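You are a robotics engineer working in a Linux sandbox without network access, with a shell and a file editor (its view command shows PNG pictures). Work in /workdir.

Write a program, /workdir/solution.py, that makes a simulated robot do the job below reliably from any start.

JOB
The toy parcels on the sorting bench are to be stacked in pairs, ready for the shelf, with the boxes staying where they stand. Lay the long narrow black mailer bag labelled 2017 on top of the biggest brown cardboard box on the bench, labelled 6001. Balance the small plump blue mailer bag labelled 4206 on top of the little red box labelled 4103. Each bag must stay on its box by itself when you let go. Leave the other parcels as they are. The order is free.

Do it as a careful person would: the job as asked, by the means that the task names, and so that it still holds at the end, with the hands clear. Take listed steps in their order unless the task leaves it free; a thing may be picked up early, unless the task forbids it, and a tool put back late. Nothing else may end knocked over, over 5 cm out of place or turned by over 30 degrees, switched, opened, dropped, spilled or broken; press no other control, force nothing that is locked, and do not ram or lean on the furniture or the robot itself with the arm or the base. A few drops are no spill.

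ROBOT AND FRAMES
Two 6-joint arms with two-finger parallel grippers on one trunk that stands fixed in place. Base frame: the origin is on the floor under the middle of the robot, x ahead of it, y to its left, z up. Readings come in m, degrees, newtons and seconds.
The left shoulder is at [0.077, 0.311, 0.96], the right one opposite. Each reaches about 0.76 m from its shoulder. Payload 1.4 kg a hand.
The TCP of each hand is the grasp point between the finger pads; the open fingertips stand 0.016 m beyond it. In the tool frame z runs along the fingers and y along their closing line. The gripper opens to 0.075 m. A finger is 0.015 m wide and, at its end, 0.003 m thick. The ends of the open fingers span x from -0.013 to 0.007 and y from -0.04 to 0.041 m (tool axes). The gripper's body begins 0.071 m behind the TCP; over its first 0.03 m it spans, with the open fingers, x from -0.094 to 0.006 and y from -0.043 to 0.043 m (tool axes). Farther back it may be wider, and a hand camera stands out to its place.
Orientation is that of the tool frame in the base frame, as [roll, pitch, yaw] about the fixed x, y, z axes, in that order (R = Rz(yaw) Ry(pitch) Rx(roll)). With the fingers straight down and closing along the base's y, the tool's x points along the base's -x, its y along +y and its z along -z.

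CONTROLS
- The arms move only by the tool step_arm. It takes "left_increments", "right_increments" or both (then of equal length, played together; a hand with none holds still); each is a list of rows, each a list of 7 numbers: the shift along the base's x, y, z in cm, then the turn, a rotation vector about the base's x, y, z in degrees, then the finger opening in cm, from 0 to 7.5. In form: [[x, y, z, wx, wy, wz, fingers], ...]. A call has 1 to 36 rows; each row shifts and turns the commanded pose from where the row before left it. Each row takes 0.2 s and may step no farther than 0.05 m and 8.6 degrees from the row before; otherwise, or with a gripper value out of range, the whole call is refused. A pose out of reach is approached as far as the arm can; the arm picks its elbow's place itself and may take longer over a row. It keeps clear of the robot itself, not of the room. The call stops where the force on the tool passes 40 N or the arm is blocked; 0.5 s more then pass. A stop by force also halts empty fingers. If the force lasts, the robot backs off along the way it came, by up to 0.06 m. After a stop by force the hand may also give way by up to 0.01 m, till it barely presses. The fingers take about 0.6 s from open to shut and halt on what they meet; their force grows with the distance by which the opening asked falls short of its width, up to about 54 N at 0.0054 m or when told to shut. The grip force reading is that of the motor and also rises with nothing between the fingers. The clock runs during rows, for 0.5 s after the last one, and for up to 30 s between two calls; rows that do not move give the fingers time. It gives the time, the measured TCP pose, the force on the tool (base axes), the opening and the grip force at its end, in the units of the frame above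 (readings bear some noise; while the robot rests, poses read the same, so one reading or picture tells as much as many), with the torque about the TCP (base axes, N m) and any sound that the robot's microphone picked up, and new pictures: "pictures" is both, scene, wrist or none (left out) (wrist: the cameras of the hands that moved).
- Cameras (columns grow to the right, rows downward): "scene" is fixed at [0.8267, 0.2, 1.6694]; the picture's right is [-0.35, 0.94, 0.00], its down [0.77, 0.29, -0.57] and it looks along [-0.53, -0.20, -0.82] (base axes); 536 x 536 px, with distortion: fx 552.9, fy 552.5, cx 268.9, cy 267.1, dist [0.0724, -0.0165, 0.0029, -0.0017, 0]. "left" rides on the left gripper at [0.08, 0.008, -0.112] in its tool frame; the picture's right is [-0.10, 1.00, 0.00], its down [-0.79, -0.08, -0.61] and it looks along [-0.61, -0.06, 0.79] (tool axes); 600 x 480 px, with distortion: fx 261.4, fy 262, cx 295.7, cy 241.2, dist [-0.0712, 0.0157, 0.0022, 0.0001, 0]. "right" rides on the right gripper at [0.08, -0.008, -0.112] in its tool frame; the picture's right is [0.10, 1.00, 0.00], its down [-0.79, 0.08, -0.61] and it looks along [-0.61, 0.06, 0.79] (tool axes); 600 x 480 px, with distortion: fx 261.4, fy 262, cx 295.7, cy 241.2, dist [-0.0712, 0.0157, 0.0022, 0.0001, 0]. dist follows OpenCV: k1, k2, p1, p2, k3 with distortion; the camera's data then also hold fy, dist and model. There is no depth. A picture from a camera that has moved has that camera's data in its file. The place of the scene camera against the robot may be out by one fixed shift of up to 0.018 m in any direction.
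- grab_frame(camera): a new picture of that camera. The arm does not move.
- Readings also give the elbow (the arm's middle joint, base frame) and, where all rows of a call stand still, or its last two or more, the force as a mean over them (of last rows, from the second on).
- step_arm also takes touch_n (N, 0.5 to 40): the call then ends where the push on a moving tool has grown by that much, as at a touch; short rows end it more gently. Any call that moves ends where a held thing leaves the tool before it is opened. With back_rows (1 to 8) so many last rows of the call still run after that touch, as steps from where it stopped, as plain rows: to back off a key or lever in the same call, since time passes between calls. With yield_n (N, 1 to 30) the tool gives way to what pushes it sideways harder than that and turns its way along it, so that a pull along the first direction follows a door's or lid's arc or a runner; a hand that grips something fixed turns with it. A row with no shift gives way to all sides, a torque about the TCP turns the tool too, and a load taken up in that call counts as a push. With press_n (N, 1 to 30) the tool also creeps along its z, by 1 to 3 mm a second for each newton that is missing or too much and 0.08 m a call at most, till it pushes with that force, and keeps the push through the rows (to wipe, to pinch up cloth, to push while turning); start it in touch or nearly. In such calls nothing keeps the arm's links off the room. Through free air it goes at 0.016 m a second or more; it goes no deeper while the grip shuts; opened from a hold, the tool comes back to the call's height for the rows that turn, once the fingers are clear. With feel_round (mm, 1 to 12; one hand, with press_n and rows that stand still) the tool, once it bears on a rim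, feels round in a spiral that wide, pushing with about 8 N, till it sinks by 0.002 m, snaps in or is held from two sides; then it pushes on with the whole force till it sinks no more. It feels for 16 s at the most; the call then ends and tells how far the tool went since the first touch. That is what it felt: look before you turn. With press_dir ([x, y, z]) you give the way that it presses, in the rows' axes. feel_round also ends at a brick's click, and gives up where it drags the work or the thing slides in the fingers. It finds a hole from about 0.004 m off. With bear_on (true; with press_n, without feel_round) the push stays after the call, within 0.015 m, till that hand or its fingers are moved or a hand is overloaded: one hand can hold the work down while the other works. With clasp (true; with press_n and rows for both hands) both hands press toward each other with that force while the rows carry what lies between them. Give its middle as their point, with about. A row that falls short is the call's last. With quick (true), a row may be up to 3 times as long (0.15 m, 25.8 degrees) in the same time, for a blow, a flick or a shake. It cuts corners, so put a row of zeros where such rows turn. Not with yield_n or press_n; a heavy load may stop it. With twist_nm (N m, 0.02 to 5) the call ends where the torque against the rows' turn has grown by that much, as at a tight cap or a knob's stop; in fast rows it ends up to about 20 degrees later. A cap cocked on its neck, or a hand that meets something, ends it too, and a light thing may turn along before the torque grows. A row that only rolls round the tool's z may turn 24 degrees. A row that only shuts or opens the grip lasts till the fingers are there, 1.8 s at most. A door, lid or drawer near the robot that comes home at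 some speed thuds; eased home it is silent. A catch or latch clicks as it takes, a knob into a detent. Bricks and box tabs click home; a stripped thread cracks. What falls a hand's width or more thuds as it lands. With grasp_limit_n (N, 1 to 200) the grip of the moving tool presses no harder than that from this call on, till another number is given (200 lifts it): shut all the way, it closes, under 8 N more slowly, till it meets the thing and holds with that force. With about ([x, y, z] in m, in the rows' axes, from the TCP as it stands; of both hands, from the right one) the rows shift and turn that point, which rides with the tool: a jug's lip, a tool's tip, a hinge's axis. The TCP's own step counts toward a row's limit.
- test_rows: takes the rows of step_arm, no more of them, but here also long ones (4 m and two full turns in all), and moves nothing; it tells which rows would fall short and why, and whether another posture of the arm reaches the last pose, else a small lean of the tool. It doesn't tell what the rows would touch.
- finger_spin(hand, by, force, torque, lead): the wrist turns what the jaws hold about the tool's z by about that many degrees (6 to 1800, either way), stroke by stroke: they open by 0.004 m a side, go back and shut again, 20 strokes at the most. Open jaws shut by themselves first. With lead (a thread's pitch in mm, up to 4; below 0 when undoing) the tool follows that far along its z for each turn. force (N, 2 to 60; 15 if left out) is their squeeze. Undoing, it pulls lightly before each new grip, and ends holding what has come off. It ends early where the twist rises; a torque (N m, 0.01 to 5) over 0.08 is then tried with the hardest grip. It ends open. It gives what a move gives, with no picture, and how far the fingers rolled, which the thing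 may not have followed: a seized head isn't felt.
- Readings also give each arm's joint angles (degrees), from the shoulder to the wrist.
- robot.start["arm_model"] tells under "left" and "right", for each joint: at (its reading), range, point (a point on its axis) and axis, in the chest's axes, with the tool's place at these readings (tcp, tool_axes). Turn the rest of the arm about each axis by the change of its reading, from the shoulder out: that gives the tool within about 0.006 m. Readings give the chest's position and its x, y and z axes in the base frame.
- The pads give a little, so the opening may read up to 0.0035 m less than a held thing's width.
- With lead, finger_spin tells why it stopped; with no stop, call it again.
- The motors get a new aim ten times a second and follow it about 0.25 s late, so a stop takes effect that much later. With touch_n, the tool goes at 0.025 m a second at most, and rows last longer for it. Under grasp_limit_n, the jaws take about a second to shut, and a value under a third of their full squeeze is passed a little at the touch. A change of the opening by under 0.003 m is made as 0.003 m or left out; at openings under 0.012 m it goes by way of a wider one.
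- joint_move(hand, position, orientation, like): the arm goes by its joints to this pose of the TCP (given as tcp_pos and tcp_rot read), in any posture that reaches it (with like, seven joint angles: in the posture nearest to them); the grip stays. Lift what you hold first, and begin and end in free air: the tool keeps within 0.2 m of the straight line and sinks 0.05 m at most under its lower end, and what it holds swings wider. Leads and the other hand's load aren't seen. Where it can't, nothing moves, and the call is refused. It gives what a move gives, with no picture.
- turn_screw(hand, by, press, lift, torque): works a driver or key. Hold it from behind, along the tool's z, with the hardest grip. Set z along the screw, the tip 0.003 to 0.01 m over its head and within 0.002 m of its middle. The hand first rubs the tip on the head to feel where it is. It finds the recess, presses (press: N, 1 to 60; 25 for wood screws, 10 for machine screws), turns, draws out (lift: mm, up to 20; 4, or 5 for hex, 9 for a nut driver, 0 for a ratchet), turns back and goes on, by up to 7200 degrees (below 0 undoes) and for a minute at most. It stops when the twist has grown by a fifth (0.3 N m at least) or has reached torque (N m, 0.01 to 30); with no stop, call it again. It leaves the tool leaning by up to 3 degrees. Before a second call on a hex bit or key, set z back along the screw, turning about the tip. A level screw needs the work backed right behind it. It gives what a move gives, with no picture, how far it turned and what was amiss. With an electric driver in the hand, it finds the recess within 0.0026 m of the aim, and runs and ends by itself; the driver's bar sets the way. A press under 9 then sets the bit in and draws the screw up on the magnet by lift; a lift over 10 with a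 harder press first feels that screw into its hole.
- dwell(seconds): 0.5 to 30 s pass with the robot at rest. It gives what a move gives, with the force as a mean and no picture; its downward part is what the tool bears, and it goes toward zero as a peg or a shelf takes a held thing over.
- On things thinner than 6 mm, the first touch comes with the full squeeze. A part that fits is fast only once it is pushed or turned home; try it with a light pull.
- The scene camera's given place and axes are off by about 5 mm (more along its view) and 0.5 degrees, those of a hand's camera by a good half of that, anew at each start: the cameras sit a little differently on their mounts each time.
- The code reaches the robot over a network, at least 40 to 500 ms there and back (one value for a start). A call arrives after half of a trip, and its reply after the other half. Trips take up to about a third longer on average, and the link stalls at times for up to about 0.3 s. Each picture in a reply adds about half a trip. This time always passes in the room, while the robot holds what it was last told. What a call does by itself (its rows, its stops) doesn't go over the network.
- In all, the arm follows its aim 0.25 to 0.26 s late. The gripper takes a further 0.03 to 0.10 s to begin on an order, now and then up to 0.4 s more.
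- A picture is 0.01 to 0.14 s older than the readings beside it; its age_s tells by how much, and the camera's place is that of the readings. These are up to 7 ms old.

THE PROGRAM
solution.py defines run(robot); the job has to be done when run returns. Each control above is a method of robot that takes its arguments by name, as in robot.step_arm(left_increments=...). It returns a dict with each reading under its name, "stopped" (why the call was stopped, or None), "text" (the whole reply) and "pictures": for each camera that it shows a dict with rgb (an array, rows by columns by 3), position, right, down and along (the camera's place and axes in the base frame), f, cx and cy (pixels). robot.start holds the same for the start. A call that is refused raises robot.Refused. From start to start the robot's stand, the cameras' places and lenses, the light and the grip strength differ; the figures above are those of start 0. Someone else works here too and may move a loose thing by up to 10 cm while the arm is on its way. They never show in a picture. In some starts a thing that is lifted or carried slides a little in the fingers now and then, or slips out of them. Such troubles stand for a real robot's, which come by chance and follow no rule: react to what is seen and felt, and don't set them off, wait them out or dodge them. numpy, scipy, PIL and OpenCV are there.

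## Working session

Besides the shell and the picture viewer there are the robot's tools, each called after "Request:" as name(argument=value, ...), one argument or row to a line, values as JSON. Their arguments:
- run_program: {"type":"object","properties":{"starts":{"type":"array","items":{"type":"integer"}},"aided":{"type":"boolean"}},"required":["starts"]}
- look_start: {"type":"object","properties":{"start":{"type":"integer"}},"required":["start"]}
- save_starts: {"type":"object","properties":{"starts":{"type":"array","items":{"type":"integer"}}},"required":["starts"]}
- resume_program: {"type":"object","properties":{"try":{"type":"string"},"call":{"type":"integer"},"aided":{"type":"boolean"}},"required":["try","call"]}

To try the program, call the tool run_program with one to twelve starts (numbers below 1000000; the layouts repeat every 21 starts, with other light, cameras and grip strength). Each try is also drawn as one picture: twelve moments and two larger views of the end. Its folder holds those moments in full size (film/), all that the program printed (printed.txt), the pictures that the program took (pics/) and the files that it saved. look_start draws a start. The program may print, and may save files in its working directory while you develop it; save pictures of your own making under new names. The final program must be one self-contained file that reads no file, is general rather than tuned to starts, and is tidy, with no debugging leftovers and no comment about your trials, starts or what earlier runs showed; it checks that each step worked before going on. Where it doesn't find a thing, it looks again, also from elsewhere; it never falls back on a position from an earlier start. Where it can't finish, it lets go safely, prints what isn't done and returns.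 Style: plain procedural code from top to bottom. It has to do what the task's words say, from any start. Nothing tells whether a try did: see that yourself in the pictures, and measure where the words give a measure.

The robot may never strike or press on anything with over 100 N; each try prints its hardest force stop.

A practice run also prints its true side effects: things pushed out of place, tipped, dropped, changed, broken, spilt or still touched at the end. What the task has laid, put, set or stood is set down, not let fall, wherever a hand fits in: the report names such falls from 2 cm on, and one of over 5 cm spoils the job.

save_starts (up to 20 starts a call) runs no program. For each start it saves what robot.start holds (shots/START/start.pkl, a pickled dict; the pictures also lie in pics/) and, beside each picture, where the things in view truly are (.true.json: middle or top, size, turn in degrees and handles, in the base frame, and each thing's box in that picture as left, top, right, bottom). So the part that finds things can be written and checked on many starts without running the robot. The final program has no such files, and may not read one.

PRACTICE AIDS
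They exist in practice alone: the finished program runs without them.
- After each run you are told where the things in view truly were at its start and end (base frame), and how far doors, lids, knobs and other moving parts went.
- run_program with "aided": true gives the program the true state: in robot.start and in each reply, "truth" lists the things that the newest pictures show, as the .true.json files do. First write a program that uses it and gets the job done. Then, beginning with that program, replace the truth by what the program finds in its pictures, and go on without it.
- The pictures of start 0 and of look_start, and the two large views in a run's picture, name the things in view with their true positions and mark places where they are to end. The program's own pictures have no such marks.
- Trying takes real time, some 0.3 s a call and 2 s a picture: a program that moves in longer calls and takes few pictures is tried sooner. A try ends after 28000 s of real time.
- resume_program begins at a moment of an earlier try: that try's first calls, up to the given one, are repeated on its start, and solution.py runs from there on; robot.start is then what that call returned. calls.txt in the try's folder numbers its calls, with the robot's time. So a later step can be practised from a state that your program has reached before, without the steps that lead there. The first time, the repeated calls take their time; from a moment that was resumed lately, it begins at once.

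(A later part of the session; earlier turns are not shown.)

```bash
cd /workdir; ls; ls dev; cat dev/p1_see.py
```

```text
dev
pics
runs
shots
solution.py
start0
base.py
cal.pkl
cal.py
cal2.py
e1.py
e2.py
e3.py
e4.py
e5.py
e6.py
e7.py
kin.py
lib0.py
log.py
mont.py
motion.py
p1_see.py
p2_act.py
reach.py
scenes.py
show.py
t1.py
t2.py
t3.py
t4.py
t5.py
tail.py
vis.py
"""Stack two mailer bags on their boxes: the blue one on the red box, the black one on the big brown box."""
import itertools

import cv2
import numpy as np
from scipy.optimize import least_squares
from scipy.spatial.transform import Rotation

UP = np.array([0.0, 0.0, 1.0])
HANDS = ("left", "right")
BENCH_Z = .78
BOX_OF = {"blue": "red", "black": "brown"}
TITLE = {"blue": "blue bag 4206", "black": "black bag 2017", "red": "red box 4103", "brown": "brown box 6001"}

# Each parcel is the convex hull of level rectangles: (height, length, width) in m.
SHAPE = {
    "blue": ((0, .06, .045), (.017, .118, .084), (.068, .08, .04), (.077, .035, .023)),
    "black": ((0, .19, .07), (.009, .223, .105), (.033, .16, .08)),
    "red": ((0, .088, .078), (.042, .088, .078)),
    "brown": ((0, .179, .148), (.095, .179, .148)),
}
HEIGHT = {name: layers[-1][0] for name, layers in SHAPE.items()}
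FOOTPRINT = {name: np.max(layers, 0)[1:] for name, layers in SHAPE.items()}
OUTLINE_ERROR = {"blue": .003, "black": .006, "red": .0015, "brown": .0015}

# The part of the bench that is searched.
CELL = .005
GRID = np.stack(np.meshgrid(np.arange(.2, .75, CELL), np.arange(-.6, .6, CELL), indexing="ij"), -1)
YAWS = np.radians(np.arange(0, 180, 15))

# Handling. Finger openings are in cm, all else in m.
OPEN = 7.5
PARK = {"left": np.array([.26, .44, 1.01]), "right": np.array([.26, -.36, 1.01])}
TRAVEL_Z = .95
HAND_FOR = {"blue": "right", "black": "left"}
SIDE_COST = {"blue": 1.5, "black": 3}
GRIP_HEIGHT = {"blue": .034, "black": .006}
GRIP_WIDTHS = {"blue": (2.5,), "black": (1.8, 2.2)}
RELEASE = {"blue": (OPEN, OPEN, OPEN), "black": (4, 4.5, 5.5)}
HOVER = {"blue": .075, "black": .075}
SAG = {"blue": .003, "black": .024}
CARRY = {"blue": .035, "black": .07}
RISE = {"blue": .07, "black": .07}
PLAY = {"blue": .009, "black": .016}
CENTRED = {"blue": .018, "black": .035}
STEADY = {"blue": .03, "black": .055}


# ---------------------------------------------------------------- geometry

def turn(vector):
    return cv2.Rodrigues(np.asarray(vector, float))[0]


def turn_of(matrix):
    return Rotation.from_matrix(matrix).as_rotvec()


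def tool_pose(state, hand):
    reading = state["reading"]
    return (np.array(reading[hand + "_tcp_pos"], float),
            Rotation.from_euler("xyz", reading[hand + "_tcp_rot"], degrees=True).as_matrix())


def arm_chain(state, hand, angles):
    """Joint places, joint axes and tool pose of an arm at the given joint angles."""
    model = state["arms"][hand]
    rot = np.array(state["reading"]["chest axes"], float).T
    shift = np.array(state["reading"]["chest position"], float)
    points, axes = [], []
    for at, point, axis, angle in zip(model["at"], model["point"], model["axis"], angles):
        points.append(rot @ point + shift)
        axes.append(rot @ axis)
        step = turn(np.multiply(axis, np.radians(angle - at)))
        shift = shift + rot @ (point - step @ point)
        rot = rot @ step
    return np.array(points), np.array(axes), rot @ model["tcp"] + shift, rot @ np.array(model["tool_axes"]).T


def block(xs, ys, zs):
    return np.array(list(itertools.product(xs, ys, zs)), float)


def hand_parts(opening):
    """Convex parts of a hand in its tool frame: both fingers, their slides, the body and, last, the camera."""
    gap = opening / 2
    finger = np.r_[block((-.013, .007), (gap, gap + .003), (.016,)), block((-.035, .004), (gap, gap + .028), (-.06,))]
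    return [finger, finger * [1, -1, 1],
            block((-.04, .004), (-gap - .028, gap + .028), (-.06, -.072)),
            block((-.095, .008), (-.045, .045), (-.066, -.17)),
            block((0, .1), (-.02, .02), (-.095, -.13))]


def corners(name, pose):
    """Vertices of a parcel at pose = (x, y, height of its foot, yaw)."""
    local = np.array([(a * length / 2, b * width / 2, z) for z, length, width in SHAPE[name]
                      for a in (-1, 1) for b in (-1, 1)])
    return local @ turn(UP * pose[3]).T + pose[:3]


def beyond(name, pose, points):
    """How far points lie outside a parcel's footprint, seen from above (below 0: inside)."""
    local = (points[..., :2] - pose[:2]) @ turn(UP * pose[3])[:2, :2]
    return np.max(np.abs(local) - FOOTPRINT[name] / 2, axis=-1)


# ---------------------------------------------------------------- pictures

def project(view, points):
    local = (points - view["pos"]) @ view["rot"].T
    return local[..., :2] / np.maximum(local[..., 2:], .01) * view["focal"] + view["centre"]


def cast(view, points, level):
    """Where the camera's rays through points meet a level plane."""
    rays = points - view["pos"]
    return (view["pos"] + rays * (level - view["pos"][2]) / np.minimum(rays[:, 2:], -.03))[:, :2]


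def hull_of(pixels):
    return pixels[cv2.convexHull(pixels.astype(np.float32), returnPoints=False)[:, 0]]


def hull_mask(shape, pixels):
    mask = np.zeros(shape, np.uint8)
    cv2.fillConvexPoly(mask, hull_of(np.clip(pixels, -9000, 9000)).round().astype(np.int32), 1)
    return mask


def grow(mask, radius):
    return cv2.dilate(mask, cv2.getStructuringElement(cv2.MORPH_ELLIPSE, (2 * radius + 1, 2 * radius + 1)))


def corrected(view, fix):
    """The view with its camera shifted by fix[:3] and turned by fix[3:]."""
    swing = turn(fix[3:])
    return {**view, "pos": view["pivot"] + swing @ (view["pos"] - view["pivot"]) + fix[:3],
            "rot": view["rot"] @ swing.T}


def robot_mask(state, view, shape):
    """Pixels that the robot's arms and hands may cover."""
    parts = []
    for hand in HANDS:
        tcp, axes = tool_pose(state, hand)
        own = [tcp + part @ axes.T for part in hand_parts(state["reading"][hand + "_opening"])]
        if view["name"] == hand:
            parts += own[:-1]
        elif view["name"] == "scene":
            joints = arm_chain(state, hand, state["reading"][hand + "_joint angles"])[0]
            ball = np.r_[.046 * np.eye(3), -.046 * np.eye(3), block(*[(-.027, .027)] * 3)]
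            parts += own + [np.r_[a + ball, b + ball] for a, b in zip(joints[2:], joints[3:])]
    seen_from = corrected(view, state["fix"]["scene"]) if view["name"] == "scene" else view
    return grow(np.max([hull_mask(shape, project(seen_from, part)) for part in parts], 0), 5) > 0


def colour_masks(rgb, seen):
    """Sort pixels by colour, taking the bench as white. Labels and glints inside a parcel count as the parcel."""
    grey = rgb[seen & (rgb.max(2) <= 1.3 * rgb.min(2))]
    level = grey.mean(1)
    white = np.median(grey[level >= .7 * np.percentile(level, 95)], 0)
    r, g, b = np.moveaxis(rgb / np.maximum(white, 1), 2, 0)
    high, low = np.maximum(np.maximum(r, g), b), np.minimum(np.minimum(r, g), b)
    masks = {"blue": (b > 1.35 * r) & (b > 1.2 * g) & (b - r > .12),
             "red": (r > 1.25 * g) & (r - g > 2 * np.abs(g - b)) & (r - g > .08),
             "brown": (r > 1.06 * g) & (g > 1.17 * b) & (r - g <= 2 * (g - b)) & (r - b > .08),
             "black": high < .15}
    for name, mask in masks.items():
        mask = (mask & seen).astype(np.uint8)
        cv2.drawContours(mask, cv2.findContours(mask, cv2.RETR_EXTERNAL, cv2.CHAIN_APPROX_SIMPLE)[0], -1, 1, -1)
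        masks[name] = (mask > 0) & seen
    rest = seen & ~np.any(list(masks.values()), 0)
    return {**masks, "bench": rest & (low > .42) & (high < 1.25 * low), "floor": rest & (high < .4)}


def make_view(state, name):
    """An undistorted, colour-sorted picture. A hand's camera errs by a turn about the TCP."""
    picture = state["reading"]["pictures"][name]
    fx, fy, cx, cy = picture["f"], picture.get("fy", picture["f"]), picture["cx"], picture["cy"]
    view = {"name": name, "pos": np.array(picture["position"], float), "focal": np.array([fx, fy]),
            "rot": np.array([picture["right"], picture["down"], picture["along"]], float), "centre": np.array([cx, cy])}
    view["pivot"] = tool_pose(state, name)[0] if name in HANDS else view["pos"]
    lens, dist = np.array([[fx, 0, cx], [0, fy, cy], [0, 0, 1]]), np.array(picture.get("dist", np.zeros(5)), float)
    rgb = cv2.undistort(cv2.GaussianBlur(picture["rgb"].astype(np.float32), (0, 0), .8), lens, dist)
    covered = cv2.undistort(np.ones(rgb.shape[:2], np.float32), lens, dist) > .99
    view["seen"] = covered & ~robot_mask(state, view, covered.shape)
    view["masks"] = colour_masks(rgb, view["seen"])
    return view


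# ---------------------------------------------------------------- finding parcels

def match_maps(state, view, name, foot, near):
    """How well a parcel standing at height foot fits the picture, for each yaw and each cell of the grid."""
    level = foot + HEIGHT[name] / 2
    pixels = project(view, np.dstack([GRID, np.full(GRID.shape[:2], level)])).astype(np.float32)
    usable = np.ones(GRID.shape[:2], np.float32)
    if view["name"] in HANDS:
        usable *= np.linalg.norm(GRID - view["pivot"][:2], axis=2) < .36
    masks = view["masks"]
    support = masks["bench"] if foot == BENCH_Z else masks["bench"] | masks[BOX_OF[name]] & ~masks[name]
    own, bare, floor = (usable * cv2.remap(mask.astype(np.float32), pixels, None, cv2.INTER_LINEAR)
                        for mask in (masks[name], support, masks["floor"]))
    for box in BOX_OF.values():
        if name in BOX_OF and box in state["things"] and level < BENCH_Z + HEIGHT[box]:
            above = np.maximum(corners(box, state["things"][box]), [-9, -9, level])
            own *= 1 - hull_mask(own.shape, (cast(view, above, level) - GRID[0, 0])[:, ::-1] / CELL)
    against = 1.5 * own + (floor if name == "black" and foot == BENCH_Z else 0)
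    maps = []
    for yaw in YAWS:
        shadow = cast(view, corners(name, np.r_[near[:2], foot, yaw]), level) - near[:2]
        inside = hull_mask((81, 81), shadow[:, ::-1] / CELL + 40)
        ring = grow(inside, 6) - grow(inside, 2)
        maps.append(sum(cv2.filter2D(image, -1, part / max(part.sum(), 1), borderType=cv2.BORDER_CONSTANT)
                        for image, part in ((own - .6 * bare, inside), (-against, ring))))
    return np.array(maps)


def search(state, views, name):
    """Rough pose of a parcel (None if it is not seen), and whether that is a new place."""
    known = state["things"].get(name)
    near = GRID.mean((0, 1)) if known is None else known
    maps = np.array([match_maps(state, view, name, BENCH_Z, near) for view in views])
    foot = np.full(GRID.shape[:2], BENCH_Z)
    box = BOX_OF.get(name)
    if box in state["things"]:
        place, top = state["things"][box], BENCH_Z + HEIGHT[box]
        on_top = beyond(box, place, GRID) < .005
        foot[on_top] = top
        maps = np.where(on_top, [match_maps(state, view, name, top, place) for view in views], maps)
    total = sum(.8 * np.array([grow(layer, 3) for layer in found]) + .2 * found for found in maps)
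    if name in state["home"]:
        total[:, np.linalg.norm(GRID - state["home"][name], axis=2) > .16] = -1
    k, i, j = np.unravel_index(total.argmax(), total.shape)
    state["score"][name] = [total.max()]
    if known is not None:
        cell = np.unravel_index(np.linalg.norm(GRID - known[:2], axis=2).argmin(), foot.shape)
        still = total[round(known[3] / YAWS[1]) % len(YAWS)][cell]
        state["score"][name].append(still)
        if still > max(total.max(), .1) - .2:
            return known, False
    return (np.r_[GRID[i, j], foot[i, j], YAWS[k]] if total.max() > .2 else None), True


def outside_by(hull, pixels):
    """Signed distance of pixels from a convex polygon, and the normals of the nearest sides."""
    sides = np.roll(hull, -1, 0) - hull
    normals = sides[:, ::-1] * [1, -1] / np.maximum(np.linalg.norm(sides, axis=1, keepdims=True), 1e-9)
    distance = pixels @ normals.T - (hull * normals).sum(1)
    return distance.max(1), normals[distance.argmax(1)]


def hidden_mask(view, name, things):
    """Pixels where a parcel may go on behind the robot, another parcel or the picture's edge."""
    hidden = ~view["seen"] | view["masks"][name]
    pose = things[name]
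    for other, place in things.items():
        if abs(place[2] - pose[2]) > .025 and np.linalg.norm(place[:2] - pose[:2]) < FOOTPRINT[other][0]:
            in_front = place[2] > pose[2]
        else:
            in_front = np.linalg.norm(place[:2] - view["pos"][:2]) < np.linalg.norm(pose[:2] - view["pos"][:2])
        if in_front:
            cover = hull_mask(hidden.shape, project(view, corners(other, place)))
            hidden |= grow(cover | view["masks"][other], 2) > 0
    return hidden


def outline(view, name, things, margin):
    """Pixels on a parcel's free outline within margin of where it is expected, and the share of it that they cover."""
    pose, shape = things[name], view["seen"].shape
    depth = (pose[:3] + UP * HEIGHT[name] / 2 - view["pos"]) @ view["rot"][2]
    if depth < .05 or (view["name"] in HANDS and np.linalg.norm(pose[:2] - view["pivot"][:2]) > .33):
        return [], 0
    per_metre = view["focal"][0] / depth
    expected = hull_of(project(view, corners(name, pose)))
    area = hull_mask(shape, expected)
    around = cv2.distanceTransform(1 - area, cv2.DIST_L2, 3) < margin * per_metre
    count, labels, stats, _ = cv2.connectedComponentsWithStats((view["masks"][name] & around).astype(np.uint8))
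    within = np.bincount(labels[area > 0], minlength=count)
    own = ((within > .4 * stats[:, cv2.CC_STAT_AREA]) & (within > 12))[labels] & (labels > 0)
    if own.sum() < 40:
        return [], 0
    edge = np.concatenate(cv2.findContours(own.astype(np.uint8), cv2.RETR_EXTERNAL, cv2.CHAIN_APPROX_NONE)[0])[:, 0]
    distance, normals = outside_by(hull_of(edge), edge)
    good = distance > -max(1.5, OUTLINE_ERROR[name] * per_metre)
    hidden = np.pad(hidden_mask(view, name, things), 6, constant_values=True)
    for step in (3, 5):
        u, v = (edge + step * normals + 6).round().astype(int).T
        good &= ~hidden[v, u]
    points = (edge + .5 * normals)[good]
    return points[::len(points) // 60 + 1], min(len(points) / cv2.arcLength(expected.astype(np.float32), True), 1)


def fit(state, views, things, priors, margin):
    """Adjust the parcels' poses and the cameras' errors together, until the models meet the outlines."""
    names = list(things)
    fixes = [state["fix"][view["name"]] for view in views]
    marks = []
    for (v, view), (n, name) in itertools.product(enumerate(views), enumerate(names)):
        points, share = outline(corrected(view, fixes[v]), name, things, margin)
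        if len(points) > 8:
            per_metre = view["focal"][0] / np.linalg.norm(things[name][:3] - view["pos"])
            tolerance = np.hypot(1.2, OUTLINE_ERROR[name] * per_metre)
            marks.append((v, n, points, tolerance, np.sqrt(20 * share / len(points))))
    cameras = [(np.zeros(6), [.0005] * 3 + [.07] * 3) if view["name"] in HANDS else state["scene prior"]
               for view in views]
    mean, sigma = (np.concatenate(column) for column in zip(*[priors[name] for name in names], *cameras))
    start, split = np.concatenate([things[name] for name in names] + fixes), 4 * len(names)
    boxes = [n for n, name in enumerate(names) if name not in BOX_OF]

    def errors(step):
        x = start + sigma * step
        poses = x[:split].reshape(-1, 4)
        aimed = [corrected(view, fix) for view, fix in zip(views, x[split:].reshape(-1, 6))]
        out = [(x - mean) / sigma, np.diff(poses[boxes, 2]) / .001]
        for v, n, points, tolerance, weight in marks:
            off = outside_by(hull_of(project(aimed[v], corners(names[n], poses[n]))), points)[0] / tolerance
            out.append(weight * off / (1 + off ** 2) ** .25)
        return np.concatenate(out)

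    result = least_squares(errors, np.zeros(len(start)), max_nfev=25, ftol=1e-3)
    best = start + sigma * result.x
    state["marks"] = [(v, names[n], p) for v, n, p, _, _ in marks]
    return (result.cost, dict(zip(names, best[:split].reshape(-1, 4))),
            dict(zip([view["name"] for view in views], best[split:].reshape(-1, 6))))


def look(state, held=None):
    """Update all parcels' poses from the newest pictures. A held bag is sought only where it is expected."""
    views = [make_view(state, name) for name in state["reading"]["pictures"]]
    aimed = [corrected(view, state["fix"][view["name"]]) for view in views]
    things, priors, fresh = state["things"], {}, []
    state["score"] = {}
    for name in ("brown", "red", "blue", "black"):
        pose, new = (things[name], False) if name == held else search(state, aimed, name)
        things.pop(name, None)
        if pose is None:
            continue
        things[name] = pose
        slack = .025 if new else .01
        priors[name] = pose.copy(), [slack, slack, .007, 12 * slack]
        if name != held:
            box = BOX_OF.get(name)
            priors[name][0][2] = BENCH_Z + (HEIGHT[box] if box and pose[2] > BENCH_Z + HEIGHT[box] / 2 else 0)
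        if new:
            fresh.append(name)
        if name not in BOX_OF:
            state["home"].setdefault(name, pose[:2])
    guesses = [(things, priors)]
    if "red" in fresh:
        # The red box is so nearly square that the search cannot tell its length from its width.
        across = things["red"] + [0, 0, 0, np.pi / 2]
        guesses.append(({**things, "red": across}, {**priors, "red": (across, priors["red"][1])}))
    for margin in (.035, .02) if things else ():
        fits = [(*fit(state, views, *guess, margin), guess[1]) for guess in guesses]
        _, state["things"], fixes, priors = min(fits, key=lambda result: result[0])
        state["fix"].update(fixes)
        guesses = [(state["things"], priors)]
    if len(views) > 1 and held is None:
        state["scene prior"] = state["fix"]["scene"], [.006] * 3 + [.007] * 3
    state["views"] = views
```

```bash
cd /workdir; cat dev/p2_act.py; echo ------; cat dev/tail.py; echo -----; cat dev/show.py; cat dev/mont.py
```

```text
# ---------------------------------------------------------------- planning

def hand_rot(heading, lean=0, side=0):
    """Fingers down and closing across heading; their tips lean (degrees) ahead and to the left."""
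    ahead = np.array([np.cos(heading), np.sin(heading), 0])
    left = np.cross(UP, ahead)
    return turn(ahead * np.radians(side)) @ turn(-left * np.radians(lean)) @ np.c_[-ahead, left, -UP]


def steered(state, hand, rot):
    """The orientation to command so that the hand truly takes rot, by the error that its camera has shown."""
    return turn(-state["fix"][hand][3:]) @ rot


def way_out(rot):
    """The step, per metre of height, that takes the fingers off a bag without pushing it sideways."""
    left = np.cross(UP, np.cross(rot[:, 1], UP))
    return UP - left * rot[2, 1] / (left @ left)


def reachable(state, hand, pos, rot):
    """Whether the arm reaches a pose with a few degrees to spare at every joint."""
    model = state["arms"][hand]
    low, high = np.array(model["range"], float).T
    spare = np.minimum(3, (high - low) / 2) - 1e-6
    angles = np.array(model["at"], float)
    for _ in range(15):
        points, axes, tcp, tool = arm_chain(state, hand, angles)
        error = np.r_[pos - tcp, .2 * turn_of(rot @ tool.T)]
        if np.linalg.norm(error) < 1e-3:
            return bool(np.all((angles >= low + spare) & (angles <= high - spare)))
        jacobian = np.c_[np.cross(axes, tcp - points), .2 * axes].T
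        step = np.degrees(jacobian.T @ np.linalg.solve(jacobian @ jacobian.T + 1e-4 * np.eye(6), error))
        angles += step * min(1, 30 / np.abs(step).max())
    return False


def intrusion(state, bag, pos, rot):
    """How deep the open hand at this pose would reach into the parcels around a bag."""
    points = pos + np.concatenate([(part + part[:, None]).reshape(-1, 3) / 2 for part in hand_parts(OPEN / 100)]) @ rot.T
    depths = [np.minimum(.008 - beyond(name, pose, points), pose[2] + HEIGHT[name] + .008 - points[:, 2]).max()
              for name, pose in state["things"].items()
              if name != bag and pose[2] + HEIGHT[name] > state["things"][bag][2] + .02]
    return max([0, *depths])


def grip_point(bag, pose, rot):
    """Where the TCP has to be for the fingertips to straddle the middle of a bag."""
    return pose[:3] + UP * GRIP_HEIGHT[bag] - .014 * rot[:, 2] * [1, 1, 0]


def box_top(state, bag):
    return state["things"][BOX_OF[bag]] + [0, 0, HEIGHT[BOX_OF[bag]], 0]


def plan_setting(state, bag, hand, heading, lean, side):
    """Cost and hand orientation for setting a bag, gripped in this way, on its box (None if out of reach)."""
    top = box_top(state, bag)
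    lengthwise, square = ((top[3] - heading + step / 2) % step - step / 2 for step in (np.pi, np.pi / 2))
    swings = (lengthwise, 0), (square, 15), (0, 25)
    options = {(round(swing, 3), more): cost + 10 * abs(swing) + 3 * more
               for (swing, cost), more in itertools.product(swings[::-1], (0, 5, 10))}
    for (swing, more), cost in sorted(options.items(), key=lambda option: option[1]):
        rot = hand_rot(heading + swing, lean + more, side)
        highest = grip_point(bag, top, rot) + way_out(rot) * RISE[bag]
        if reachable(state, hand, highest, steered(state, hand, rot)):
            return cost, rot
    return None


def plan_grip(state, bag):
    """The most upright way to grip a bag that keeps clear of its neighbours and also reaches the top of its box."""
    pose, top = state["things"][bag], box_top(state, bag)
    options = []
    for flip, lean, side in itertools.product((0, np.pi), range(0, 40, 5), range(-25, 30, 5)):
        heading = pose[3] + flip
        rot = hand_rot(heading, lean, side)
        facing_away = np.array([np.cos(heading), np.sin(heading)]) @ (top - pose)[:2] < -.05
        cost = lean + SIDE_COST[bag] * abs(side) + 10 * facing_away
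        cost += 5000 * intrusion(state, bag, grip_point(bag, pose, rot), rot)
        options += [(cost + 60 * (hand != HAND_FOR[bag]), hand, heading, lean, side) for hand in HANDS]
    best = None
    for cost, hand, heading, lean, side in sorted(options):
        if cost >= (best["cost"] if best else 200):
            break
        rot = hand_rot(heading, lean, side)
        pos = grip_point(bag, pose, rot)
        lifted = pos + UP * (max(top[2] - pose[2], 0) + CARRY[bag])
        if all(reachable(state, hand, point, steered(state, hand, rot)) for point in (lifted, pos)):
            setting = plan_setting(state, bag, hand, heading, lean, side)
            if setting and (best is None or cost + setting[0] < best["cost"]):
                best = {"cost": cost + setting[0], "hand": hand, "angles": (heading, lean, side), "pos": pos, "rot": rot}
    return best


# ---------------------------------------------------------------- moving

def holding(state, hand):
    return state["reading"][hand + "_opening"] > .005 and state["reading"][hand + "_finger_force"] > .7


def move(robot, state, hand, pos=None, rot=None, grip=None, pace=.03, wait=0, loaded=False, **options):
    """Move the commanded pose in a straight line, pace metres a row. Tells whether it got to the end."""
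    pos = state["aim"][hand][0] if pos is None else np.array(pos, float)
    rot = state["aim"][hand][1] if rot is None else rot
    grip = state["grip"][hand] = state["grip"][hand] if grip is None else grip
    for _ in range(5):
        from_pos, from_rot = state["aim"][hand]
        shift, swing = (pos - from_pos) * 100, np.degrees(turn_of(rot @ from_rot.T))
        count = int(np.clip(np.ceil(max(np.linalg.norm(shift) / (100 * pace), np.linalg.norm(swing) / 7)), 1, 36 - wait))
        rows = [[*(shift / count).tolist(), *(swing / count).tolist(), grip]] * count + [[0] * 6 + [grip]] * wait
        reading = state["reading"] = robot.step_arm(**{hand + "_increments": rows}, **options)
        arrived = not reading["stopped"] and "out of reach" not in reading["text"]
        state["aim"][hand] = (pos, rot) if arrived else tool_pose(state, hand)
        LOG(state, hand, pos)
        # A soft bag that gives way in the grip is reported as having left it, so the grip force decides.
        if "left the tool" not in (reading["stopped"] or "") or (loaded and not holding(state, hand)):
            break
    return arrived and (not loaded or holding(state, hand))


def glide(robot, state, hand, pos, **options):
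    """Move on so that the measured TCP, which trails the commanded one, arrives at pos."""
    lag = state["aim"][hand][0] - tool_pose(state, hand)[0]
    return move(robot, state, hand, pos + np.clip(lag, -.012, .012), **options)


def travel(robot, state, hand, pos, rot, **options):
    """Take an empty hand to a pose, passing above the parcels."""
    here = tool_pose(state, hand)[0]
    if here[2] < TRAVEL_Z - .015 and np.linalg.norm((pos - here)[:2]) > .08:
        move(robot, state, hand, np.r_[here[:2], TRAVEL_Z])
    return move(robot, state, hand, pos, rot, OPEN, **options)


def park(robot, state, hand):
    if np.linalg.norm(tool_pose(state, hand)[0] - PARK[hand]) > .04:
        travel(robot, state, hand, PARK[hand], hand_rot(0))


def look_from_above(robot, state, hand, point, heading):
    """Look down on a point through the open fingers, the hand tilted outward no more than its reach demands."""
    park(robot, state, HANDS[hand == "left"])
    outward = (point - state["arms"][hand]["point"][0]) * [1, 1, 0]
    for height, tilt in itertools.product((.15, .12), range(0, 45, 5)):
        rot = turn(np.cross(outward, UP) / np.linalg.norm(outward) * np.radians(tilt)) @ hand_rot(heading)
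        pos = point + rot[:, 2] * height / rot[2, 2] - .02 * np.array([np.cos(heading), np.sin(heading), 0])
        if reachable(state, hand, pos, rot):
            break
    travel(robot, state, hand, pos, rot, wait=1, pictures="both")
    look(state)


# ---------------------------------------------------------------- the job

def off_centre(state, bag):
    """How far a bag lies from the middle of its box's top; infinite unless it is seen to rest there."""
    if bag not in state["things"] or BOX_OF[bag] not in state["things"]:
        return np.inf
    offset = state["things"][bag] - box_top(state, bag)
    return np.linalg.norm(offset[:2]) if abs(offset[2]) < .018 else np.inf


def stacked(state, bag, limits):
    return bag in state["set down"] and off_centre(state, bag) < limits[bag]


def find(robot, state, bag):
    """Make sure that a bag and its box are known, if need be by looking along the bench with the hands' cameras."""
    spots = sorted(itertools.product((.43, .55), (.3, .1, -.1, -.3)),
                   key=lambda spot: spot[0] + abs(spot[1] - PARK[HAND_FOR[bag]][1]) / 4)
    for x, y in spots:
        if bag in state["things"] and BOX_OF[bag] in state["things"]:
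            break
        look_from_above(robot, state, HANDS[y < 0], np.array([x, y, BENCH_Z + .07]), 0)
    return bag in state["things"] and BOX_OF[bag] in state["things"]


def approach(robot, state, bag, close):
    """Come to just above a bag, until a look from there shows it where the look before did. Returns the grip."""
    checked = False
    for _ in range(8):
        way = find(robot, state, bag) and not stacked(state, bag, CENTRED) and plan_grip(state, bag)
        if not way:
            return None
        hand, before = way["hand"], state["things"][bag]
        close = close and np.linalg.norm((tool_pose(state, hand)[0] - way["pos"])[:2]) < .15
        if checked and close:
            return way
        if close:
            above = way["pos"] + way_out(way["rot"]) * HOVER[bag]
            move(robot, state, hand, above, steered(state, hand, way["rot"]), OPEN, .02, 1, pictures="both")
            look(state)
        else:
            look_from_above(robot, state, hand, way["pos"], way["angles"][0])
        shift = np.linalg.norm((state["things"].get(bag, before + 1) - before)[:3])
        checked, close = close and shift < .012, shift < .03
    return None


def pinch(robot, state, bag, way, width):
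    """Lower the open fingers over a bag and close them to width. Tells whether they have hold of it."""
    hand, out = way["hand"], way_out(way["rot"])
    move(robot, state, hand, way["pos"] + out * (HOVER[bag] - .02), steered(state, hand, way["rot"]), pace=.012)
    if not glide(robot, state, hand, way["pos"], pace=.012, wait=1):
        return False
    for opening in (5.5, 4):
        move(robot, state, hand, grip=opening)
    move(robot, state, hand, grip=width, wait=2)
    return holding(state, hand)


def let_go(robot, state, bag, hand):
    """Open the fingers by stages and draw them up off the bag."""
    pos, rot = tool_pose(state, hand)
    first, second, third = RELEASE[bag]
    move(robot, state, hand, grip=(state["grip"][hand] + first) / 2)
    move(robot, state, hand, grip=first, wait=2)
    move(robot, state, hand, pos + way_out(rot) * .025, grip=second, pace=.006)
    glide(robot, state, hand, pos + way_out(rot) * (RISE[bag] - .01), grip=third, pace=.01)


def look_at_load(robot, state, bag, way, pos, rot):
    """Carry a bag to pos and see how it hangs there. Tells whether it is still held."""
    hand = way["hand"]
    if not glide(robot, state, hand, pos, rot=steered(state, hand, rot), pace=.02, wait=1, loaded=True, pictures="both"):
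        if not holding(state, hand):
            return False
    tcp = tool_pose(state, hand)[0]
    usual = -grip_point(bag, np.zeros(4), rot) - UP * SAG[bag]
    state["things"][bag] = np.r_[tcp + usual + way["slid"], np.arctan2(-rot[0, 1], rot[1, 1])]
    look(state, held=bag)
    seen = state["things"][bag][:3] - tcp - usual
    way["slid"] = seen - np.clip(seen, -PLAY[bag], PLAY[bag])
    NOTE("   slid", seen * 1000)
    return True


def deliver(robot, state, bag, way):
    """Lift a gripped bag, carry it over its box and lower it until it rests there. Tells whether it does."""
    hand, rot, taken = way["hand"], way["rot"], tool_pose(state, way["hand"])[0]
    way["slid"] = np.zeros(3)
    if not move(robot, state, hand, taken + UP * .03, pace=.008, wait=1, loaded=True):
        return False
    pos = np.r_[taken[:2], max(box_top(state, bag)[2] + GRIP_HEIGHT[bag] + CARRY[bag], taken[2] + .03)]
    for step in range(6):
        if not look_at_load(robot, state, bag, way, pos, rot):
            return False
        setting = BOX_OF[bag] in state["things"] and plan_setting(state, bag, hand, *way["angles"])
        if not setting:
            break
        rot = setting[1]
        target = grip_point(bag, box_top(state, bag), rot) + UP * SAG[bag] - way["slid"]
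        if step and np.linalg.norm((target - tool_pose(state, hand)[0])[:2]) < PLAY[bag]:
            move(robot, state, hand, target + UP * .012, pace=.01, loaded=True)
            return holding(state, hand) and (glide(robot, state, hand, target, pace=.005, wait=1) or True)
        pos = target + UP * (CARRY[bag] - SAG[bag])
    move(robot, state, hand, np.r_[taken[:2], pos[2]], steered(state, hand, way["rot"]), pace=.02, loaded=True)
    move(robot, state, hand, taken + UP * SAG[bag], pace=.01, loaded=True)
    return False


def stack(robot, state, bag):
    """One go at taking a bag and setting it on its box, ending with a look at what came of it."""
    for stage, width in enumerate(GRIP_WIDTHS[bag]):
        way = approach(robot, state, bag, close=stage > 0)
        if way is None:
            return
        state["set down"].discard(bag)
        NOTE("   way", way["hand"], np.round([np.degrees(way["angles"][0]), *way["angles"][1:], way["cost"]]))
        if pinch(robot, state, bag, way, width) and width == GRIP_WIDTHS[bag][-1] and deliver(robot, state, bag, way):
            state["set down"].add(bag)
        hand = way["hand"]
        left_at, rot = tool_pose(state, hand)
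        let_go(robot, state, bag, hand)
    support = box_top(state, bag)[2] if bag in state["set down"] else BENCH_Z
    heading = np.arctan2(-rot[0, 1], rot[1, 1])
    state["things"][bag] = np.r_[left_at[:2], support, heading]
    look_from_above(robot, state, hand, np.r_[left_at[:2], max(left_at[2] - .02, support + GRIP_HEIGHT[bag])], heading)


def run(robot):
    state = {"reading": robot.start, "arms": robot.start["arm_model"], "grip": dict.fromkeys(HANDS, OPEN),
             "fix": dict.fromkeys(("scene", *HANDS), np.zeros(6)), "scene prior": (np.zeros(6), [.012] * 3 + [.01] * 3),
             "things": {}, "home": {}, "set down": set()}
    state["aim"] = {hand: tool_pose(state, hand) for hand in HANDS}
    look(state)
    for _ in range(2):
        for bag in BOX_OF:
            for attempt in range(4):
                if not stacked(state, bag, CENTRED if attempt < 3 else STEADY):
                    stack(robot, state, bag)
        for hand in HANDS:
            park(robot, state, hand)
        state["reading"] = robot.step_arm(**{hand + "_increments": [[0] * 6 + [OPEN]] * 5 for hand in HANDS},
                                          pictures="both")
        look(state)
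        if all(stacked(state, bag, STEADY) for bag in BOX_OF):
            break
    for bag, box in BOX_OF.items():
        if stacked(state, bag, STEADY):
            print(f"The {TITLE[bag]} lies on the {TITLE[box]}, {off_centre(state, bag) * 100:.1f} cm from its middle.")
        else:
            print(f"Not done: the {TITLE[bag]} does not lie on the {TITLE[box]}.")
------


import pickle
REC = []
np.set_printoptions(precision=3, suppress=True, linewidth=200)
def NOTE(*a):
    print(*a, file=open('log.txt', 'a'))
def LOG(state, hand, pos):
    r = state['reading']; p, R = tool_pose(state, hand)
    note = [l[:150] for l in r['text'].split('\n') if 'out of reach' in l or 'sound' in l or 'heard' in l]
    NOTE(f"  {hand[0]} t={r['clock']} p={p} e={np.round((p-pos)*1000)} Fz={r[hand+'_wrist_force'][2]} o={r[hand+'_opening']} gf={r[hand+'_finger_force']} {(r['stopped'] or '')[:60]} {note or ''}")
_look = look
def look(state, held=None):
    import copy
    before = copy.deepcopy({k: state[k] for k in ('things', 'home', 'fix', 'scene prior')})
    _look(state, held)
    NOTE(f"LOOK{len(REC)} {held or ''} " + ' | '.join(f"{n} {'/'.join('%.2f' % x for x in state['score'].get(n, []))} {np.round(p[:3]*1000).astype(int).tolist()} {np.degrees(p[3])%180:.0f}".replace(', ', ',') for n, p in state['things'].items()),
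         {v['name'][0]: np.degrees(state['fix'][v['name']][3:]).round().tolist() for v in state['views'] if v['name'] != 'scene'})
    r = {k: v for k, v in state['reading'].items() if k != 'text'}
    r['pictures'] = {n: {**p, 'rgb': cv2.imencode('.png', p['rgb'])[1]} for n, p in r['pictures'].items()}
    REC.append({'reading': r, 'before': before, 'held': held, 'arms': state['arms']})
_run = run
def run(robot):
    try:
        _run(robot)
    finally:
        pickle.dump(REC, open('rec.pkl', 'wb'))
-----
import pickle,json,cv2,numpy as np,sys
sys.path.insert(0,'/workdir/dev')
import p1_see as P
COL={'blue':(255,80,0),'red':(0,0,255),'brown':(0,170,255),'black':(0,255,0),'bench':(255,255,255),'floor':(90,60,60)}
def plain(st,v):
    p=st['reading']['pictures'][v['name']]
    K=np.array([[p['f'],0,p['cx']],[0,p['fy'],p['cy']],[0,0,1]])
    return np.ascontiguousarray((255*(cv2.undistort(p['rgb'],K,p['dist'])[:,:,::-1]/255.)**.75).astype(np.uint8))
def paint(st,v):
    o=plain(st,v)
    for k,m in v['masks'].items(): o[m]=COL[k]
    o[~v['seen']]=(o[~v['seen']]*[1,.5,1]).astype(np.uint8)
    return o
def sheet(ims,cols,sc,labels=None,out='/workdir/pics/a.png'):
    T=[]
    for i,im in enumerate(ims):
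        if im.shape[1]==600: im=im[::-1,::-1]
        k=480*sc/im.shape[0]
        im=cv2.resize(im,None,fx=k,fy=k,interpolation=cv2.INTER_AREA)
        W=int(600*sc) if any(j.shape[1]==600 for j in ims) else int(480*sc)
        t=np.zeros((int(480*sc),W,3),np.uint8); im=im[:t.shape[0],:W]; t[:im.shape[0],:im.shape[1]]=im
        if labels: cv2.putText(t,str(labels[i]),(4,14),0,.5,(0,255,255),1)
        T.append(t)
    while len(T)%cols: T.append(T[0]*0)
    cv2.imwrite(out,np.vstack([np.hstack(T[i:i+cols]) for i in range(0,len(T),cols)]))
def shot(s): return pickle.load(open(f'/workdir/shots/{s}/start.pkl','rb'))
def rec(s,run='005'): return pickle.load(open(f'/workdir/runs/{run}_start{s}/rec.pkl','rb'))
def overlay(st):
    out=[]
    for v,view in enumerate(st['views']):
        im=plain(st,view); c=P.corrected(view,st['fix'][view['name']])
        for n,p in st['things'].items():
            cv2.polylines(im,[np.clip(P.hull_of(P.project(c,P.corners(n,p))),-5000,5000).round().astype(np.int32)],True,(255,0,255),1)
        for vv,n,Q in st['marks']:
            if vv==v:
                for p in Q: cv2.circle(im,tuple(p.round().astype(int).tolist()),1,(0,255,0),-1)
        out.append(im)
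    return out
def new_state(S): return {'arms':S['arm_model'],'reading':S,'things':{},'home':{},'fix':{n:np.zeros(6) for n in('scene','left','right')},'scene prior':(np.zeros(6),[.012]*3+[.01]*3)}
LAY={'black':(0.416,0.276),'brown':(0.42,0.08),'red':(0.40,-0.11),'blue':(0.41,-0.27)}
def true_xy(s):
    T=json.load(open(f'/workdir/shots/{s}/pics/000_scene.true.json'))['things']
    b=[t for t in T if abs(t['size'][2]-.095)<.001][0]['centre']
    return {n:np.array(p)+np.array(b[:2])-LAY['brown'] for n,p in LAY.items()}
def truth_of(r,prev):
    out=dict(prev)
    for t in r['truth']:
        c=np.array(t['centre'])
        if t['name']=='mailer bag':
            if 'size' in t: n={.05:'black',.081:'blue'}.get(t['size'][2])
            else:
                k=np.array(t['corners']); n='black' if np.linalg.norm(k[0]-k[2])>.19 else 'blue'
        else: n={.095:'brown',.042:'red'}.get(t['size'][2]) if 'size' in t else None
        if n: out[n]=np.r_[c[:2],t['foot_top_z'][0] if 'size' in t else c[2]-{'blue':.034,'black':.016}[n]]
    return out
def line(st,T):
    np.set_printoptions(precision=0,suppress=True,linewidth=200)
    o=[]
    for n in ('brown','red','blue','black'):
        p=st['things'].get(n); sc='/'.join(f'{x:.2f}' for x in st['score'].get(n,[]))
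        o.append(f"{n} {sc} "+('MISSING' if p is None else f"{((p[:3]-T[n])*1000).round().astype(int).tolist()} {(np.degrees(p[3])+45)%90-45:.0f}".replace(', ',',')))
    return ' | '.join(o)
import sys,cv2,numpy as np,glob
run=sorted(glob.glob(f'/workdir/runs/{sys.argv[1]}*'),key=len)[0]; cols=int(sys.argv[2]); sc=float(sys.argv[3]); names=sys.argv[4:]
ims=[]
for a in names:
    im=cv2.imread(f'{run}/pics/{a}.png' if '/' not in a else f'{run}/{a}.png')
    if 'left' in a or 'right' in a: im=im[::-1,::-1]
    im=(255*(im/255.)**0.75).astype(np.uint8)
    im=cv2.resize(im,(int(600*sc),int(480*sc)) if ('left' in a or 'right' in a) else (int(480*sc),int(480*sc)),interpolation=cv2.INTER_AREA)
    t=np.zeros((int(480*sc),int(600*sc),3),np.uint8); t[:,:im.shape[1]]=im
    cv2.putText(t,a,(4,14),0,.5,(0,255,255),1); ims.append(t)
while len(ims)%cols: ims.append(ims[0]*0)
cv2.imwrite('/workdir/pics/a.png',np.vstack([np.hstack(ims[i:i+cols]) for i in range(0,len(ims),cols)]))
```

```bash
cd /workdir/dev && cat p1_see.py p2_act.py tail.py > ../solution.py && python3 -c "import ast;ast.parse(open('/workdir/solution.py').read())"
```

```text
(no output)
```

Request:
run_program(
  starts=[0,1,2,4,5,6],
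)

```text
start 0: the program ran to its end; ended at 131 s after 70 calls; force stops 0; side effects: none; picture: runs/010_start0/film.png
truly, at the start (base frame, m): mailer bag middle [0.416, 0.276, 0.805], turned 0.0 degrees; parcel box middle [0.42, 0.08, 0.827], turned -90.0 degrees; mailer bag middle [0.41, -0.27, 0.821], turned -90.0 degrees; parcel box middle [0.4, -0.11, 0.801], turned -90.0 degrees
truly, at the end (base frame, m): mailer bag middle [0.413, 0.098, 0.891]; parcel box middle [0.42, 0.08, 0.827], turned -90.0 degrees; mailer bag middle [0.339, -0.07, 0.852]; parcel box middle [0.337, -0.072, 0.801], turned -88.0 degrees; parcel box middle [0.65, -0.425, 0.815], turned -84.0 degrees
The blue bag 4206 lies on the red box 4103, 0.1 cm from its middle.
The black bag 2017 lies on the brown box 6001, 2.3 cm from its middle.

start 1: the program ran to its end; ended at 176 s after 98 calls; force stops 0; side effects: none; picture: runs/010_start1/film.png
truly, at the start (base frame, m): mailer bag middle [0.516, 0.226, 0.805], turned 0.0 degrees; parcel box middle [0.52, 0.03, 0.827], turned -90.0 degrees; mailer bag middle [0.51, -0.32, 0.821], turned -90.0 degrees; parcel box middle [0.5, -0.16, 0.801], turned -90.0 degrees
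truly, at the end (base frame, m): mailer bag middle [0.523, 0.025, 0.891]; parcel box middle [0.52, 0.03, 0.827], turned -90.0 degrees; mailer bag middle [0.461, -0.156, 0.854]; parcel box middle [0.449, -0.152, 0.801], turned -89.0 degrees
The blue bag 4206 lies on the red box 4103, 1.0 cm from its middle.
The black bag 2017 lies on the brown box 6001, 0.2 cm from its middle.

start 2: the program ran to its end; ended at 117 s after 66 calls; force stops 0; side effects: none; picture: runs/010_start2/film.png
truly, at the start (base frame, m): mailer bag middle [0.466, 0.226, 0.805], turned 0.0 degrees; parcel box middle [0.47, 0.03, 0.827], turned -90.0 degrees; mailer bag middle [0.46, -0.32, 0.821], turned -90.0 degrees; parcel box middle [0.45, -0.16, 0.801], turned -90.0 degrees
truly, at the end (base frame, m): mailer bag middle [0.465, 0.027, 0.891]; parcel box middle [0.47, 0.03, 0.827], turned -90.0 degrees; mailer bag middle [0.455, -0.157, 0.857]; parcel box middle [0.45, -0.16, 0.801], turned -90.0 degrees
The blue bag 4206 lies on the red box 4103, 0.3 cm from its middle.
The black bag 2017 lies on the brown box 6001, 0.6 cm from its middle.

start 4: the program ran to its end; ended at 112 s after 52 calls; force stops 0; side effects: none; picture: runs/010_start4/film.png
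truly, at the start (base frame, m): mailer bag middle [0.516, 0.226, 0.805], turned 0.0 degrees; parcel box middle [0.52, 0.03, 0.827], turned -90.0 degrees; mailer bag middle [0.51, -0.32, 0.821], turned -90.0 degrees; parcel box middle [0.5, -0.16, 0.801], turned -90.0 degrees
truly, at the end (base frame, m): mailer bag middle [0.51, 0.022, 0.891]; parcel box middle [0.52, 0.03, 0.827], turned -90.0 degrees; mailer bag middle [0.499, -0.162, 0.856]; parcel box middle [0.5, -0.16, 0.801], turned -90.0 degrees
The blue bag 4206 lies on the red box 4103, 0.4 cm from its middle.
The black bag 2017 lies on the brown box 6001, 0.9 cm from its middle.

start 5: the program ran to its end; ended at 99 s after 53 calls; force stops 0; side effects: none; picture: runs/010_start5/film.png
truly, at the start (base frame, m): mailer bag middle [0.466, 0.226, 0.805], turned 0.0 degrees; parcel box middle [0.47, 0.03, 0.827], turned -90.0 degrees; mailer bag middle [0.46, -0.32, 0.821], turned -90.0 degrees; parcel box middle [0.45, -0.16, 0.801], turned -90.0 degrees
truly, at the end (base frame, m): mailer bag middle [0.46, 0.03, 0.891]; parcel box middle [0.47, 0.03, 0.827], turned -90.0 degrees; mailer bag middle [0.454, -0.16, 0.857]; parcel box middle [0.45, -0.16, 0.801], turned -90.0 degrees
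The blue bag 4206 lies on the red box 4103, 0.4 cm from its middle.
The black bag 2017 lies on the brown box 6001, 0.9 cm from its middle.

start 6: the program ran to its end; ended at 123 s after 55 calls; force stops 0; side effects: none; picture: runs/010_start6/film.png
truly, at the start (base frame, m): mailer bag middle [0.416, 0.276, 0.805], turned 0.0 degrees; parcel box middle [0.42, 0.08, 0.827], turned -90.0 degrees; mailer bag middle [0.41, -0.27, 0.821], turned -90.0 degrees; parcel box middle [0.4, -0.11, 0.801], turned -90.0 degrees
truly, at the end (base frame, m): mailer bag middle [0.417, 0.081, 0.891]; parcel box middle [0.42, 0.08, 0.827], turned -90.0 degrees; mailer bag middle [0.396, -0.104, 0.856]; parcel box middle [0.4, -0.11, 0.801], turned -90.0 degrees; parcel box middle [0.65, -0.425, 0.815], turned -84.0 degrees
The blue bag 4206 lies on the red box 4103, 0.6 cm from its middle.
The black bag 2017 lies on the brown box 6001, 0.6 cm from its middle.
```

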